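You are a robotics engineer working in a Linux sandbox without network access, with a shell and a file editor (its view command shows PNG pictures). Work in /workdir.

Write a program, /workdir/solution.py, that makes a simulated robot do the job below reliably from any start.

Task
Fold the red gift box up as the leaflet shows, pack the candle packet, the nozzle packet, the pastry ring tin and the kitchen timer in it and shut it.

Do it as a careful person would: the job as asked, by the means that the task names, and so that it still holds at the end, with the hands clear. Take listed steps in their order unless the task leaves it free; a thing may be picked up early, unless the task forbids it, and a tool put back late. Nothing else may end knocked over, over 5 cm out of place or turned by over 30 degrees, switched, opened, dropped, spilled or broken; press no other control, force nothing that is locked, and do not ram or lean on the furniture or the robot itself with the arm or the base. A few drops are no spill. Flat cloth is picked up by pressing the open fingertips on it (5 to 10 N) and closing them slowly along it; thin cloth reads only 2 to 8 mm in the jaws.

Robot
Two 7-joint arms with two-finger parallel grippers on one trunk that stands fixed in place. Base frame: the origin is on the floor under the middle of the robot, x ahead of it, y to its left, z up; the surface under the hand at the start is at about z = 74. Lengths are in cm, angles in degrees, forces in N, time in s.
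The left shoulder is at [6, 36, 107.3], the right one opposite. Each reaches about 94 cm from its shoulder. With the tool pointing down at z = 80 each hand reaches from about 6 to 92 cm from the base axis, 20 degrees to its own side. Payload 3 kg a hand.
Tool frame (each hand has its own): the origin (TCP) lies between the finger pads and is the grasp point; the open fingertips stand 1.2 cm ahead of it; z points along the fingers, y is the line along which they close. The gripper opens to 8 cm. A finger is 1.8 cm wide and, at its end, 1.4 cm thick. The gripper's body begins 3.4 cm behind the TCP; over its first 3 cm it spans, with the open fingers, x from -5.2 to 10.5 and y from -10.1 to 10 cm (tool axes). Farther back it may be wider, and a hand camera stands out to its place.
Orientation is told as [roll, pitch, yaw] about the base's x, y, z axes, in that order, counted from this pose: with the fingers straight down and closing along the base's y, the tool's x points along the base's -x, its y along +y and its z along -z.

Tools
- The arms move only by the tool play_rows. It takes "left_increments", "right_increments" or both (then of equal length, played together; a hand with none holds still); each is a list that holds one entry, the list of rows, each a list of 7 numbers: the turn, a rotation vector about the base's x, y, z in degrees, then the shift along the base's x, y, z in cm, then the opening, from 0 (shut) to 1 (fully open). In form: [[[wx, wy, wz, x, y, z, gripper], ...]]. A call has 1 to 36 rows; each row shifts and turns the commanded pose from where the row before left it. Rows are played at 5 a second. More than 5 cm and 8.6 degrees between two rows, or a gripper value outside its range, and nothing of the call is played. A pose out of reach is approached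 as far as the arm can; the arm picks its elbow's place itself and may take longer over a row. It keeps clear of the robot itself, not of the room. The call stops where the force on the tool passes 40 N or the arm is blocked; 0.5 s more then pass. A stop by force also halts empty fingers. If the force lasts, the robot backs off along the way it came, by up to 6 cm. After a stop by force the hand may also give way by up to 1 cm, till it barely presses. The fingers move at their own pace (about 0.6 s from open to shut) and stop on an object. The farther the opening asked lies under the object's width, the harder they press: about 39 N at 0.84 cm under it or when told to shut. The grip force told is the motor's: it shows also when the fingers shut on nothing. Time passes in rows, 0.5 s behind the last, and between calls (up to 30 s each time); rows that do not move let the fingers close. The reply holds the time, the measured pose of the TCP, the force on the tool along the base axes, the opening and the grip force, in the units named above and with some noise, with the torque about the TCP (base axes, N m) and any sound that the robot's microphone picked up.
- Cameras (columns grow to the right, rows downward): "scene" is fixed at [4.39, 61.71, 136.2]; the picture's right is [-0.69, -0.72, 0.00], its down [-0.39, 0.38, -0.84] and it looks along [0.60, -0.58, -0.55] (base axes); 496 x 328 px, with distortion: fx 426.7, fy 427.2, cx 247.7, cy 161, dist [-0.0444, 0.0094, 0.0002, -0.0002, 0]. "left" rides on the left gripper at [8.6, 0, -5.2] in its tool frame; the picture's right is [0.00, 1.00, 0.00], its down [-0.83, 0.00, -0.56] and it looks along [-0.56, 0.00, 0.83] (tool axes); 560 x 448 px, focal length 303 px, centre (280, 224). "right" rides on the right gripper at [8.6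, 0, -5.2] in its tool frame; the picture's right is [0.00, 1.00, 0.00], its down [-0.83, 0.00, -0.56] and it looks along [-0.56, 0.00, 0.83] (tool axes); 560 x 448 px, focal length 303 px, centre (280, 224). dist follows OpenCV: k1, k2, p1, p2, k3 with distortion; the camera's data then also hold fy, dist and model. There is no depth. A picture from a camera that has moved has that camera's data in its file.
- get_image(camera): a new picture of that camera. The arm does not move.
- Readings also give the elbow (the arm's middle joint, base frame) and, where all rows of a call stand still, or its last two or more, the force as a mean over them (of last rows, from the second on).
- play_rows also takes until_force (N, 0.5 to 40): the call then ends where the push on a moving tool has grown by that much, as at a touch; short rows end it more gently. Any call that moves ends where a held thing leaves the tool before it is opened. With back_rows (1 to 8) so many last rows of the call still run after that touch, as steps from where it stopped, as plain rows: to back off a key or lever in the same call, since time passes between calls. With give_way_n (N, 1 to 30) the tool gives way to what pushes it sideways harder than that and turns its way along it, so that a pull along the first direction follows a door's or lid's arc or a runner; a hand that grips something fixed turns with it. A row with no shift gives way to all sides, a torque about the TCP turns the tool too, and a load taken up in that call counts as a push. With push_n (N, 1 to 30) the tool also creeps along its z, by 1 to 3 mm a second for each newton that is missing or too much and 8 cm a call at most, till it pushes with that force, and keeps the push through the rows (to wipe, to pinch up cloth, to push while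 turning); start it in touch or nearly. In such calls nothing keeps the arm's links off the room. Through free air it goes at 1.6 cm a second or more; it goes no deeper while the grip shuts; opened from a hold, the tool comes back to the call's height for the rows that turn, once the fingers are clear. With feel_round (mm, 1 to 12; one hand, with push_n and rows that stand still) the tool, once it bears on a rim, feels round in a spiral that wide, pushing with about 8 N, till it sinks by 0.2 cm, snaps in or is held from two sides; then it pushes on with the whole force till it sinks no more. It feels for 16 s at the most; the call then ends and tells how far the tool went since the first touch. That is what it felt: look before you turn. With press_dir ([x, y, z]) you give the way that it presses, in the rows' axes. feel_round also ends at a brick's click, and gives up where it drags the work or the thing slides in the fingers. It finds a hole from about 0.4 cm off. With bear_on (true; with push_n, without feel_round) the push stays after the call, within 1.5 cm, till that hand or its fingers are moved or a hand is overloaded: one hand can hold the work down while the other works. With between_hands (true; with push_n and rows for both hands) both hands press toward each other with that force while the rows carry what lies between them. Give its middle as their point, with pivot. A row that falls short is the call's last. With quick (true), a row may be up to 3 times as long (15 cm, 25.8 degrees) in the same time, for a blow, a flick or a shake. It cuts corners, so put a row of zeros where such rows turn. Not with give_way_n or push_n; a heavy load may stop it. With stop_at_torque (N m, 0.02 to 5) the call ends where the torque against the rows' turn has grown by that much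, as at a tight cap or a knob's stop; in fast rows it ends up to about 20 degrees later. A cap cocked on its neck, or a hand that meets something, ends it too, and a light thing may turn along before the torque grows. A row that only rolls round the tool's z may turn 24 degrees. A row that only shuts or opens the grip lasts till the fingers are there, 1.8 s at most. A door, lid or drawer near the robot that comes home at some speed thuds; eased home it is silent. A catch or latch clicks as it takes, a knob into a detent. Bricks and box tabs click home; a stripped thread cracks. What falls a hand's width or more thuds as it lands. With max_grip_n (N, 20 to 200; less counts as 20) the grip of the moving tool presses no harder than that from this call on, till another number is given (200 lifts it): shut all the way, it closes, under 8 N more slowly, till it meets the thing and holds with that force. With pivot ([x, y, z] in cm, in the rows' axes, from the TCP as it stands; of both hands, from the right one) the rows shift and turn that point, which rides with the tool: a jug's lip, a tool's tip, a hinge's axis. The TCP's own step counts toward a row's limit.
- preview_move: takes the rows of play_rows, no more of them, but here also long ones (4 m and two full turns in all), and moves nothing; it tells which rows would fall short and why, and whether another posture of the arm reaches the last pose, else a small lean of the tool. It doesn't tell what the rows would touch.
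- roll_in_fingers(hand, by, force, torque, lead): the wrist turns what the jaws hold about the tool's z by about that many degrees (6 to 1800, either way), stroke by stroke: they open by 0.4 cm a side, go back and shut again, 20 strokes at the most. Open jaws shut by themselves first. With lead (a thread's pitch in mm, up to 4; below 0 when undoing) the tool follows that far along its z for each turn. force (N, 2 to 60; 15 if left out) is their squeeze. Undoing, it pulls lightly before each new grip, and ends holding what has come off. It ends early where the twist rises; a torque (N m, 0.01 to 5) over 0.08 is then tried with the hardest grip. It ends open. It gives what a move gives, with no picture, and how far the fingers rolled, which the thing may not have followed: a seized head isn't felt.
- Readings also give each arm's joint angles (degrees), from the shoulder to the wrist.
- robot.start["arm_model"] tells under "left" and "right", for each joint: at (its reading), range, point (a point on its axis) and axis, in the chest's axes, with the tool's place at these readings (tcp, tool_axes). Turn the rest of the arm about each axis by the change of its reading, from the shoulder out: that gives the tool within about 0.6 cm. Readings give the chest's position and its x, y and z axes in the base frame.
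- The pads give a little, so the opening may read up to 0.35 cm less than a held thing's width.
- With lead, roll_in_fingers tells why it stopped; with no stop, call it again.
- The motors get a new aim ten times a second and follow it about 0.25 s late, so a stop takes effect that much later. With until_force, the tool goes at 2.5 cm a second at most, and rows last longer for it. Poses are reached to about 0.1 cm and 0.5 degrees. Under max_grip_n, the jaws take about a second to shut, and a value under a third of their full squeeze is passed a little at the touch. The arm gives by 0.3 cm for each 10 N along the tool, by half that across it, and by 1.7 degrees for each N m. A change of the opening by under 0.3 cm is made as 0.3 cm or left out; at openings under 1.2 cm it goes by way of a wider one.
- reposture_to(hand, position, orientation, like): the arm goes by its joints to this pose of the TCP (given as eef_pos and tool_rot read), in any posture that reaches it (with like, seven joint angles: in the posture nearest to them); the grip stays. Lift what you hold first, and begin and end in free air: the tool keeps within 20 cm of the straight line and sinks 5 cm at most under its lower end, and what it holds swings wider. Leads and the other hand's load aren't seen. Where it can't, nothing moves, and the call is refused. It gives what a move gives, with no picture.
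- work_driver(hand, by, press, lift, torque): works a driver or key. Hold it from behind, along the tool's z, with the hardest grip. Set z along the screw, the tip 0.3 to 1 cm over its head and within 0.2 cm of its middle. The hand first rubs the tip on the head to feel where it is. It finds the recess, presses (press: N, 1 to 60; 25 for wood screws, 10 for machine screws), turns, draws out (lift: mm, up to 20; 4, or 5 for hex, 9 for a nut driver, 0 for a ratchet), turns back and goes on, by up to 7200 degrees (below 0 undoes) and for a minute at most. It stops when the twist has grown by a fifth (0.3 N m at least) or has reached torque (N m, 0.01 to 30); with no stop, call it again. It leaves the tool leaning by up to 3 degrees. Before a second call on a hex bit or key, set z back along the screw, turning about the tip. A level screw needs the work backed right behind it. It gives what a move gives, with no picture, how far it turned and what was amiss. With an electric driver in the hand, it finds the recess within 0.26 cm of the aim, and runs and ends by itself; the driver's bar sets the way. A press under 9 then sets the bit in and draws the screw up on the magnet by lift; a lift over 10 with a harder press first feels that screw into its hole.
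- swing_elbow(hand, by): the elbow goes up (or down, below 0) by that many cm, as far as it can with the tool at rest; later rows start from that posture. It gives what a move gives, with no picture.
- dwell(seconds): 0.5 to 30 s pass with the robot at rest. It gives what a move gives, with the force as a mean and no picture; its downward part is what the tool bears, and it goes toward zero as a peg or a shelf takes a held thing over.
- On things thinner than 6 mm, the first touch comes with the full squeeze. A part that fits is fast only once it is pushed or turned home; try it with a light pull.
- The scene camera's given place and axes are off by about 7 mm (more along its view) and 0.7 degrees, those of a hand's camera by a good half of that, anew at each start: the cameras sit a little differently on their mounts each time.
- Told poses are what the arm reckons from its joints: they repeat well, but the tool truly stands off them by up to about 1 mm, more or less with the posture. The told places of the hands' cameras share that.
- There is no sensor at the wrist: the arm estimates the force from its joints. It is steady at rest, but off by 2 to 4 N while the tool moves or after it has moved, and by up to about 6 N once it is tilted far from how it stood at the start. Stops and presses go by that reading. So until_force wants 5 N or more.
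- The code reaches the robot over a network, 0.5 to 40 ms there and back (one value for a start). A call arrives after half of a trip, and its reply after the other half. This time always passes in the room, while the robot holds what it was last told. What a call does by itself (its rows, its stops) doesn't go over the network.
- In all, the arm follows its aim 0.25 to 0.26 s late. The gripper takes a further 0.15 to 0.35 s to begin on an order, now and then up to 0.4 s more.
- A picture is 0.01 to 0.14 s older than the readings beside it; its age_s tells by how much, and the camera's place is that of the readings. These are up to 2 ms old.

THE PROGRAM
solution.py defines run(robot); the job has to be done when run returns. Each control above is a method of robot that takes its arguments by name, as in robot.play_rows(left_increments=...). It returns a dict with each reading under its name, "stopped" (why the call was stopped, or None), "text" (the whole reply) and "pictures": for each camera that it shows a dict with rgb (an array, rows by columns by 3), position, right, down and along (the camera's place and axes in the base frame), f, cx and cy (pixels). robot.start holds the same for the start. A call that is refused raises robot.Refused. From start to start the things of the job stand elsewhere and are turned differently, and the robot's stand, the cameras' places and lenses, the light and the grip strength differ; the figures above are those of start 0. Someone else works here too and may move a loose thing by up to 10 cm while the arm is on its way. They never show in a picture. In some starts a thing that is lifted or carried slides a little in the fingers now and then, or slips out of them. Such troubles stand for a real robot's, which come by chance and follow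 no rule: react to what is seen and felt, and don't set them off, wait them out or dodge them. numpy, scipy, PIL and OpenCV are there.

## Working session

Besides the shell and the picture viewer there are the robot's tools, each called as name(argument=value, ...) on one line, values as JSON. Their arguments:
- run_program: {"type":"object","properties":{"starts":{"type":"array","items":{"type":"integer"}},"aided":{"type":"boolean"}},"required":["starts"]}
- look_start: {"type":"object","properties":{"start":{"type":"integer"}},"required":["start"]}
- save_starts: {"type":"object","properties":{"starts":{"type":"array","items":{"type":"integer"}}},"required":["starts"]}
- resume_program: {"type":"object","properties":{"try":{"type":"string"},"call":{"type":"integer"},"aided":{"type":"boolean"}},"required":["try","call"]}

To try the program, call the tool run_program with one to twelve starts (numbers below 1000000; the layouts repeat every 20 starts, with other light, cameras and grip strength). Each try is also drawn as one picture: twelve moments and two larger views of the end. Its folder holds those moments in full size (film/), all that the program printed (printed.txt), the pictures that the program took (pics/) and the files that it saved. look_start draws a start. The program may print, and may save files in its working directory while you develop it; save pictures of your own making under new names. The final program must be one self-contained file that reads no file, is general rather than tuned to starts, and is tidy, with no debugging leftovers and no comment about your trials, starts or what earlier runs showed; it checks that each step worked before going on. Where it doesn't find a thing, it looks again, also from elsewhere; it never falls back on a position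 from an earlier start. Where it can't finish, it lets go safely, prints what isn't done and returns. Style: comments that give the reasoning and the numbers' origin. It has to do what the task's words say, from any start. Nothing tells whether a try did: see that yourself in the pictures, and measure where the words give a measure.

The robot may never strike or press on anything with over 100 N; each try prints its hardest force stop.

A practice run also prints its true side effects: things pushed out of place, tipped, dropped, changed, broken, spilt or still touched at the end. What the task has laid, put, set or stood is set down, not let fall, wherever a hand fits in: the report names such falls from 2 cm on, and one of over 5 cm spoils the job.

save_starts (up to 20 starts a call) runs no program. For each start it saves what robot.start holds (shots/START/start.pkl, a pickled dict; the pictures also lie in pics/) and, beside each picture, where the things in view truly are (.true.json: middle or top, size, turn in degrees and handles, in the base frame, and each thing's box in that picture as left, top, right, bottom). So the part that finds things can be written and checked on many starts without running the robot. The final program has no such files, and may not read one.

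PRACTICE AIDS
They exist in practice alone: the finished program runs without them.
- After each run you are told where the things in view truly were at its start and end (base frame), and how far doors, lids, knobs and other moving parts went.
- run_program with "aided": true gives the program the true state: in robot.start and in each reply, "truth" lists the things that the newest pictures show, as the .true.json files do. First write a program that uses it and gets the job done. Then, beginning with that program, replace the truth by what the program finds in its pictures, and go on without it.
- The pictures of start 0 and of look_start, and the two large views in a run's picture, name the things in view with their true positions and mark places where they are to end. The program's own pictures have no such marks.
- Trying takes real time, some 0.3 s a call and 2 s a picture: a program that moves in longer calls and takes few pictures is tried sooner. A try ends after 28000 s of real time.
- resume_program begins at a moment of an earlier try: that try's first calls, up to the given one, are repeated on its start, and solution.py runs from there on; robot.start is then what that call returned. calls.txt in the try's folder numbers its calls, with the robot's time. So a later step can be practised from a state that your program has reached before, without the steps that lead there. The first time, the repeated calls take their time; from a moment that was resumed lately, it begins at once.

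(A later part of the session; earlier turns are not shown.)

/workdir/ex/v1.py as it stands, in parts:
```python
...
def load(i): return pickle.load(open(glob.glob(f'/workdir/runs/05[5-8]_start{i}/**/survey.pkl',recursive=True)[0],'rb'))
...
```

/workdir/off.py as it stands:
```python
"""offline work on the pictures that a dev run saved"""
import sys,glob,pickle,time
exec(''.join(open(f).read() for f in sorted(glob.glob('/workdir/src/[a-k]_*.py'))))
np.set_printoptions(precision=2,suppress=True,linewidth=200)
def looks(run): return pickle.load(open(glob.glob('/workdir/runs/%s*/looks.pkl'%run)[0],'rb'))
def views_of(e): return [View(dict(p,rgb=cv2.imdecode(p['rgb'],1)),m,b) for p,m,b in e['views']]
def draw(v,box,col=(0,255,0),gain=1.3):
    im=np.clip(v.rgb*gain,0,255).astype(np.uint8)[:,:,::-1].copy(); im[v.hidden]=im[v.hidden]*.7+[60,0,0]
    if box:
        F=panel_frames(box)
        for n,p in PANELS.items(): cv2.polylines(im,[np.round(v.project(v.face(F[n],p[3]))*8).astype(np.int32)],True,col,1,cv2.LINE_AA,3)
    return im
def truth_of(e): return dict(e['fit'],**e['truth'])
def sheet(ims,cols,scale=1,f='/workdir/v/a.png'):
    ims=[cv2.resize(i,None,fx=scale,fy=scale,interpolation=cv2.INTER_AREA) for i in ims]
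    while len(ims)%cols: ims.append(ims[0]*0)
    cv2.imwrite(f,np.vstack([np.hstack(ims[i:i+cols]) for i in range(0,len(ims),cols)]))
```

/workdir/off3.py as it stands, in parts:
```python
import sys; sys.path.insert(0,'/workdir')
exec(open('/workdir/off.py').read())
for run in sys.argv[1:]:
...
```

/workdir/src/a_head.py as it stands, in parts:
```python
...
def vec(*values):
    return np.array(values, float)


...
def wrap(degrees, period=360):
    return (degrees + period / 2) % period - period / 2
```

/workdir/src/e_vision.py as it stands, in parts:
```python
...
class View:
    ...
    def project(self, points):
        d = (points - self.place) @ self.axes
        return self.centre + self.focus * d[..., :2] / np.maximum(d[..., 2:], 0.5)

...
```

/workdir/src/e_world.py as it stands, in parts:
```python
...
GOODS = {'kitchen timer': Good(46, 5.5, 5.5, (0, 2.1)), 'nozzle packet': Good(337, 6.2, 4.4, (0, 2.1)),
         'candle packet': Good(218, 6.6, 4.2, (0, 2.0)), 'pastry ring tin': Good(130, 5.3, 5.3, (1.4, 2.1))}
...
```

resume_program(try="062_start9", call=445, aided=true)

```text
start 9: the program ran to its end; ended at 882 s after 74 calls; force stops 0; side effects: none; picture: runs/065_start9/film.png
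truly, at the start (base frame, cm): red gift box middle [51.3, -20.3, 74.1], turned 175.0 degrees; candle packet middle [52.9, 28.6, 75.4], turned -85.0 degrees; red gift box inside top [51.3, -20.5, 74.3], turned 175.0 degrees; nozzle packet middle [46.8, 14.3, 75.4], turned -80.0 degrees; pastry ring tin middle [45.2, 27.7, 75.4], turned -173.0 degrees; kitchen timer middle [54.5, 15.2, 75.4], turned -173.0 degrees; white goods tray middle [50.0, 21.2, 74.6], turned -173.0 degrees; red gift box right side middle [41.2, -19.4, 74.1], turned to -0.0 degrees (shut 90.0, open 0.0); red gift box back wall middle [50.4, -30.9, 74.1], turned to -0.0 degrees (shut 90.0, open 0.0); red gift box left side middle [61.4, -21.2, 74.1], turned to -0.0 degrees (shut 90.0, open 0.0); red gift box front wall middle [52.2, -9.7, 74.1], turned to -0.0 degrees (shut 90.0, open 0.0); red gift box right back ear middle [40.3, -30.0, 74.1], turned to 0.0 degrees (shut 90.0, open 0.0); red gift box wall top middle [52.5, -6.9, 74.1], turned to -0.0 degrees (shut 90.0, open 0.0); red gift box right front ear middle [42.2, -8.7, 74.1], turned to -0.0 degrees (shut 90.0, open 0.0); red gift box left back ear middle [60.5, -31.7, 74.1], turned to 0.0 degrees (shut 90.0, open 0.0); red gift box left front ear middle [62.3, -10.5, 74.1], turned to -0.0 degrees (shut 90.0, open 0.0)
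truly, at the end (base frame, cm): red gift box middle [49.3, -20.9, 74.1], turned -180.0 degrees; candle packet middle [52.9, 28.6, 75.4], turned -85.0 degrees; red gift box inside top [49.3, -21.1, 74.3], turned -180.0 degrees; nozzle packet middle [46.8, 14.3, 75.4], turned -80.0 degrees; pastry ring tin middle [45.2, 27.7, 75.4], turned -173.0 degrees; red gift box lid flap middle [49.3, -26.4, 94.3], turned to 11.4 degrees (shut 90.0, open 0.0); red gift box right lid wing middle [42.4, -27.8, 85.1], turned to 97.6 degrees (shut 90.0, open 0.0); red gift box lid middle [49.3, -29.7, 85.3], turned to 55.3 degrees (shut 90.0, open 0.0); red gift box wall top middle [49.3, -13.0, 79.1], turned to 83.8 degrees (shut 90.0, open 0.0); red gift box left lid wing middle [56.3, -27.8, 85.1], turned to 97.8 degrees (shut 90.0, open 0.0); red gift box front wall middle [49.3, -12.7, 76.6], turned to 89.4 degrees (shut 90.0, open 0.0); red gift box inner wall middle [49.3, -13.4, 76.7], turned to 95.3 degrees (shut 90.0, open 0.0); red gift box right back ear middle [44.4, -28.9, 76.6], turned to 87.1 degrees (shut 90.0, open 0.0); red gift box back wall middle [49.3, -30.5, 76.1], turned to 52.5 degrees (shut 90.0, open 0.0); red gift box right side middle [41.7, -20.9, 76.6], turned to 89.8 degrees (shut 90.0, open 0.0); red gift box left side middle [57.0, -20.9, 76.6], turned to 89.0 degrees (shut 90.0, open 0.0)
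truly, parts that move: red gift box right side turns from 90 (shut) to 0 (open) degrees: -0 at the start, -0 to 89.8 on the way, 89.8 at the end; red gift box back wall turns from 90 (shut) to 0 (open) degrees: -0 at the start, -0 to 90.5 on the way, 52.5 at the end; red gift box left side turns from 90 (shut) to 0 (open) degrees: -0 at the start, -0 to 89 on the way, 89 at the end; red gift box front wall turns from 90 (shut) to 0 (open) degrees: -0 at the start, -0 to 90.5 on the way, 89.4 at the end; red gift box right back ear turns from 90 (shut) to 0 (open) degrees: 0 at the start, 0 to 90 on the way, 87.1 at the end; red gift box wall top turns from 90 (shut) to 0 (open) degrees: -0 at the start, -0 to 84.6 on the way, 83.8 at the end; red gift box right front ear turns from 90 (shut) to 0 (open) degrees: -0 at the start, -0 to 89.6 on the way, 89.6 at the end; red gift box left back ear turns from 90 (shut) to 0 (open) degrees: 0 at the start, 0 to 90 on the way, 86.5 at the end
98 [ 49.2 -22.4   0. ] L [ 3. -0. -1.] R [ 1. -1.  1.]
    #490  li=4 fl=52 NBE=88  NW=98 [ 49.2 -22.4   0. ] L [2. 0. 0.] R [ 1. -2.  1.]
    #491  li=9 fl=52 NBE=89  NW=98 [ 49.3 -22.4   0. ] L [ 4. -2. -1.] R [ 1. -2.  0.]
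    #492  li=33 fl=52 NBE=90  NW=98 [ 49.3 -22.4   0. ] L [ 2. -0.  0.] R [ 1. -3.  1.]
    #493  li=32 fl=52 NBE=90  NW=98 [ 49.3 -22.4   0. ] L [ 1.  0. -1.] R [ 0. -2. -1.]
    #494  li=34 fl=52 NBE=90  NW=98 [ 49.3 -22.4   0. ] L [ 2. -0.  1.] R [-1. -1.  0.]
    #495  li=34 fl=52 NBE=90  NW=98 [ 49.3 -22.4   0. ] L [ 2. -1.  1.] R [-1. -1.  0.]
    #496  li=34 fl=52   NW=98 [ 49.3 -22.3   0. ] L [ 3.  0. -1.] R [-1. -1.  1.]
    #497 ba=90 li=34 fl=52   NW=98 [ 49.3 -22.3   0. ] L [ 2. -2. -1.] R [-1.  0.  1.]
    #498 ba=90 li=44 fl=52   NW=98 [ 49.3 -22.3   0. ] L [ 2. -2. -2.] R [-0. -1.  1.]
    #499 ba=90 li=52 fl=52   NW=98 [ 49.4 -22.3   0. ] L [ 2. -3. -2.] R [ 0. -1.  2.]
    #500 ba=90 li=52 fl=52 NBE=90 FBE=90 NW=98 [ 49.3 -22.1   0. ] L [ 3. -3. -0.] R [ 1. -0.  1.]
    #501 ba=90 li=51 fl=52 NBE=90 FBE=90 NW=98 [ 49.3 -22.1   0. ] L [ 4. -2.  0.] R [ 2. -1.  2.]
    #502 ba=90 li=51 fl=52 NBE=90 FBE=90 NW=98 [ 49.3 -22.1   0. ] L [ 1. -3.  0.] R [ 0. -1.  2.]
    #503 ba=90 li=64 fl=52 NBE=90 FBE=90 NW=98 [ 49.3 -21.9   0. ] L [ 1. -3.  0.] R [ 0. -2.  2.]
    #504 ba=90 li=70 fl=52 NBE=90 FBE=90 NW=98 [ 49.3 -21.7   0. ] L [ 1. -3.  0.] R [ 1. -2.  2.]
    #505 ba=90 li=69 fl=52 NBE=90 FBE=90  [ 49.3 -21.6   0. ] L [ 1. -3.  0.] R [ 1. -1.  2.]
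    #506 ba=90 li=67 fl=70 NBE=90 FBE=90  [ 49.3 -21.5   0. ] L [ 5.  4. -2.] R [-2. -4.  6.]
    #507 ba=90 li=65 fl=106 NBE=90 FBE=90  [ 49.3 -21.5   0. ] L [ 5.  2. -4.] R [-3. -5. 10.]
    #508 ba=90 li=67 fl=104 NBE=90 FBE=90  [ 49.3 -21.5   0. ] L [ 5.  2. -6.] R [-5. -4. 25.]
    #509 ba=86 li=78 fl=-10 NBE=89 FBE=89 NW=98 [ 49.4 -21.3   1. ] L [ 3. -1. -4.] R [ 3. -1.  4.]
    #510 ba=87 li=79 fl=11 NBE=89 FBE=89 NW=98 [ 49.4 -21.3   1. ] L [ 3. -2. -0.] R [ 1. -0.  1.]
    #511 ba=88 li=91 fl=8 NBE=89 FBE=89 NW=98 [ 49.4 -21.3   1. ] L [ 2. -2. -0.] R [-1. -1. 10.]
    #512 ba=88 li=91 fl=8 NBE=89 FBE=89 NW=98 [ 49.4 -21.3   1. ] L [ 2. -2. -0.] R [-1. -1.  9.]
    #513 ba=78 li=59 fl=11 NBE=89 FBE=89 NW=98 [ 49.3 -21.1   0. ] L [ 2. -2.  1.] R [ 1. -3.  2.]
    #514 ba=52 li=55 fl=11 NBE=87 FBE=86 NW=98 [ 49.3 -20.9   0. ] L [ 3. -1. -0.] R [ 1. -0.  0.]
  #519 inspect q0.82 err [ 0.05 -0.06  0.08] ba=56.3/52.5 li=52.0/55.3 fl=9.9/11.4
FAILED could not shut the lid
```

```bash
cd /workdir; head -12 runs/065_start9/printed.txt | cut -c1-170
```

```text
#445 t0 roll_tray  score 4.0 [ 49.1 -22.3  -0.2] lean=20 camera=-1 hand=right
  #468 inspect q0.95 err [ 0.05 -0.06 -0.03] ba=35.8/35.9 li=2.2/1.2
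== #468 pack the goods
  #475 inspect q0.96 err [ 0.02 -0.16  0.11] 
== #475 shut the box
#475 t811 shut_lid  score 4.0 [ 49.2 -22.6   0.1] {}
    #482  li=1 fl=52 NBE=85  NW=98 [ 49.2 -22.4   0. ] L [ 2. -2. -2.] R [ 2. -2.  0.]
    #483  li=1 fl=52 NBE=85  NW=98 [ 49.2 -22.4   0. ] L [ 2. -3. -1.] R [ 1. -1.  1.]
    #486 ba=36  fl=52 NBE=85   [ 49.2 -22.4   0. ] L [ 2. -3. -1.] R [ 0. -1.  1.]
    #487 ba=36  fl=52 NBE=85   [ 49.3 -22.4   0. ] L [ 2. -3. -1.] R [ 1. -1.  1.]
    #488 ba=36  fl=52 NBE=85   [ 49.3 -22.4   0. ] L [ 2. -2. -1.] R [ 1. -1.  1.]
    #489  li=1 fl=52 NBE=85  NW=98 [ 49.2 -22.4   0. ] L [ 3. -0. -1.] R [ 1. -1.  1.]
```

```bash
cd /workdir; cat > /tmp/g.py <<'E'
import sys; sys.path.insert(0,'/workdir')
exec(open('/workdir/off.py').read())
G=pickle.load(open('/workdir/runs/063_start9/goods.pkl','rb'))
ims=[]
for n,name in ((567,'candle packet'),(567,'nozzle packet'),(606,'nozzle packet'),(606,'kitchen timer'),(606,'candle packet')):
    e=[e for e in G if e['n']==n][0]; T=[g for g in G if g['n']==610 and g['name']==name][0]['truth']
    for v in views_of(e)[::1 if (n,name)==(567,'candle packet') else -1][:2 if (n,name)==(567,'candle packet') else 1]:
            p=vec(*T['centre']); c=np.maximum(v.project(p).astype(int),60)
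            hue, saturation, value = cv2.cvtColor(v.rgb, cv2.COLOR_RGB2HSV).transpose(2, 0, 1)
            mask = ((np.abs(wrap(hue - GOODS[name].hue)) < 13) & (saturation > 0.12) & (value > 30)).astype(np.uint8)
            cut=lambda a:a[c[1]-60:c[1]+60,c[0]-60:c[0]+60]
            g=lambda a:np.dstack([np.clip(cut(a),0,255)]*3).astype(np.uint8)
            ims.append(np.vstack([np.clip(cut(v.rgb)*1.5,0,255).astype(np.uint8)[:,:,::-1],g(mask*255),g(value*2),g(128+4*wrap(hue - GOODS[name].hue))]))
sheet(ims,6,1.6)
E
python /tmp/g.py
```

```text
(no output)
```

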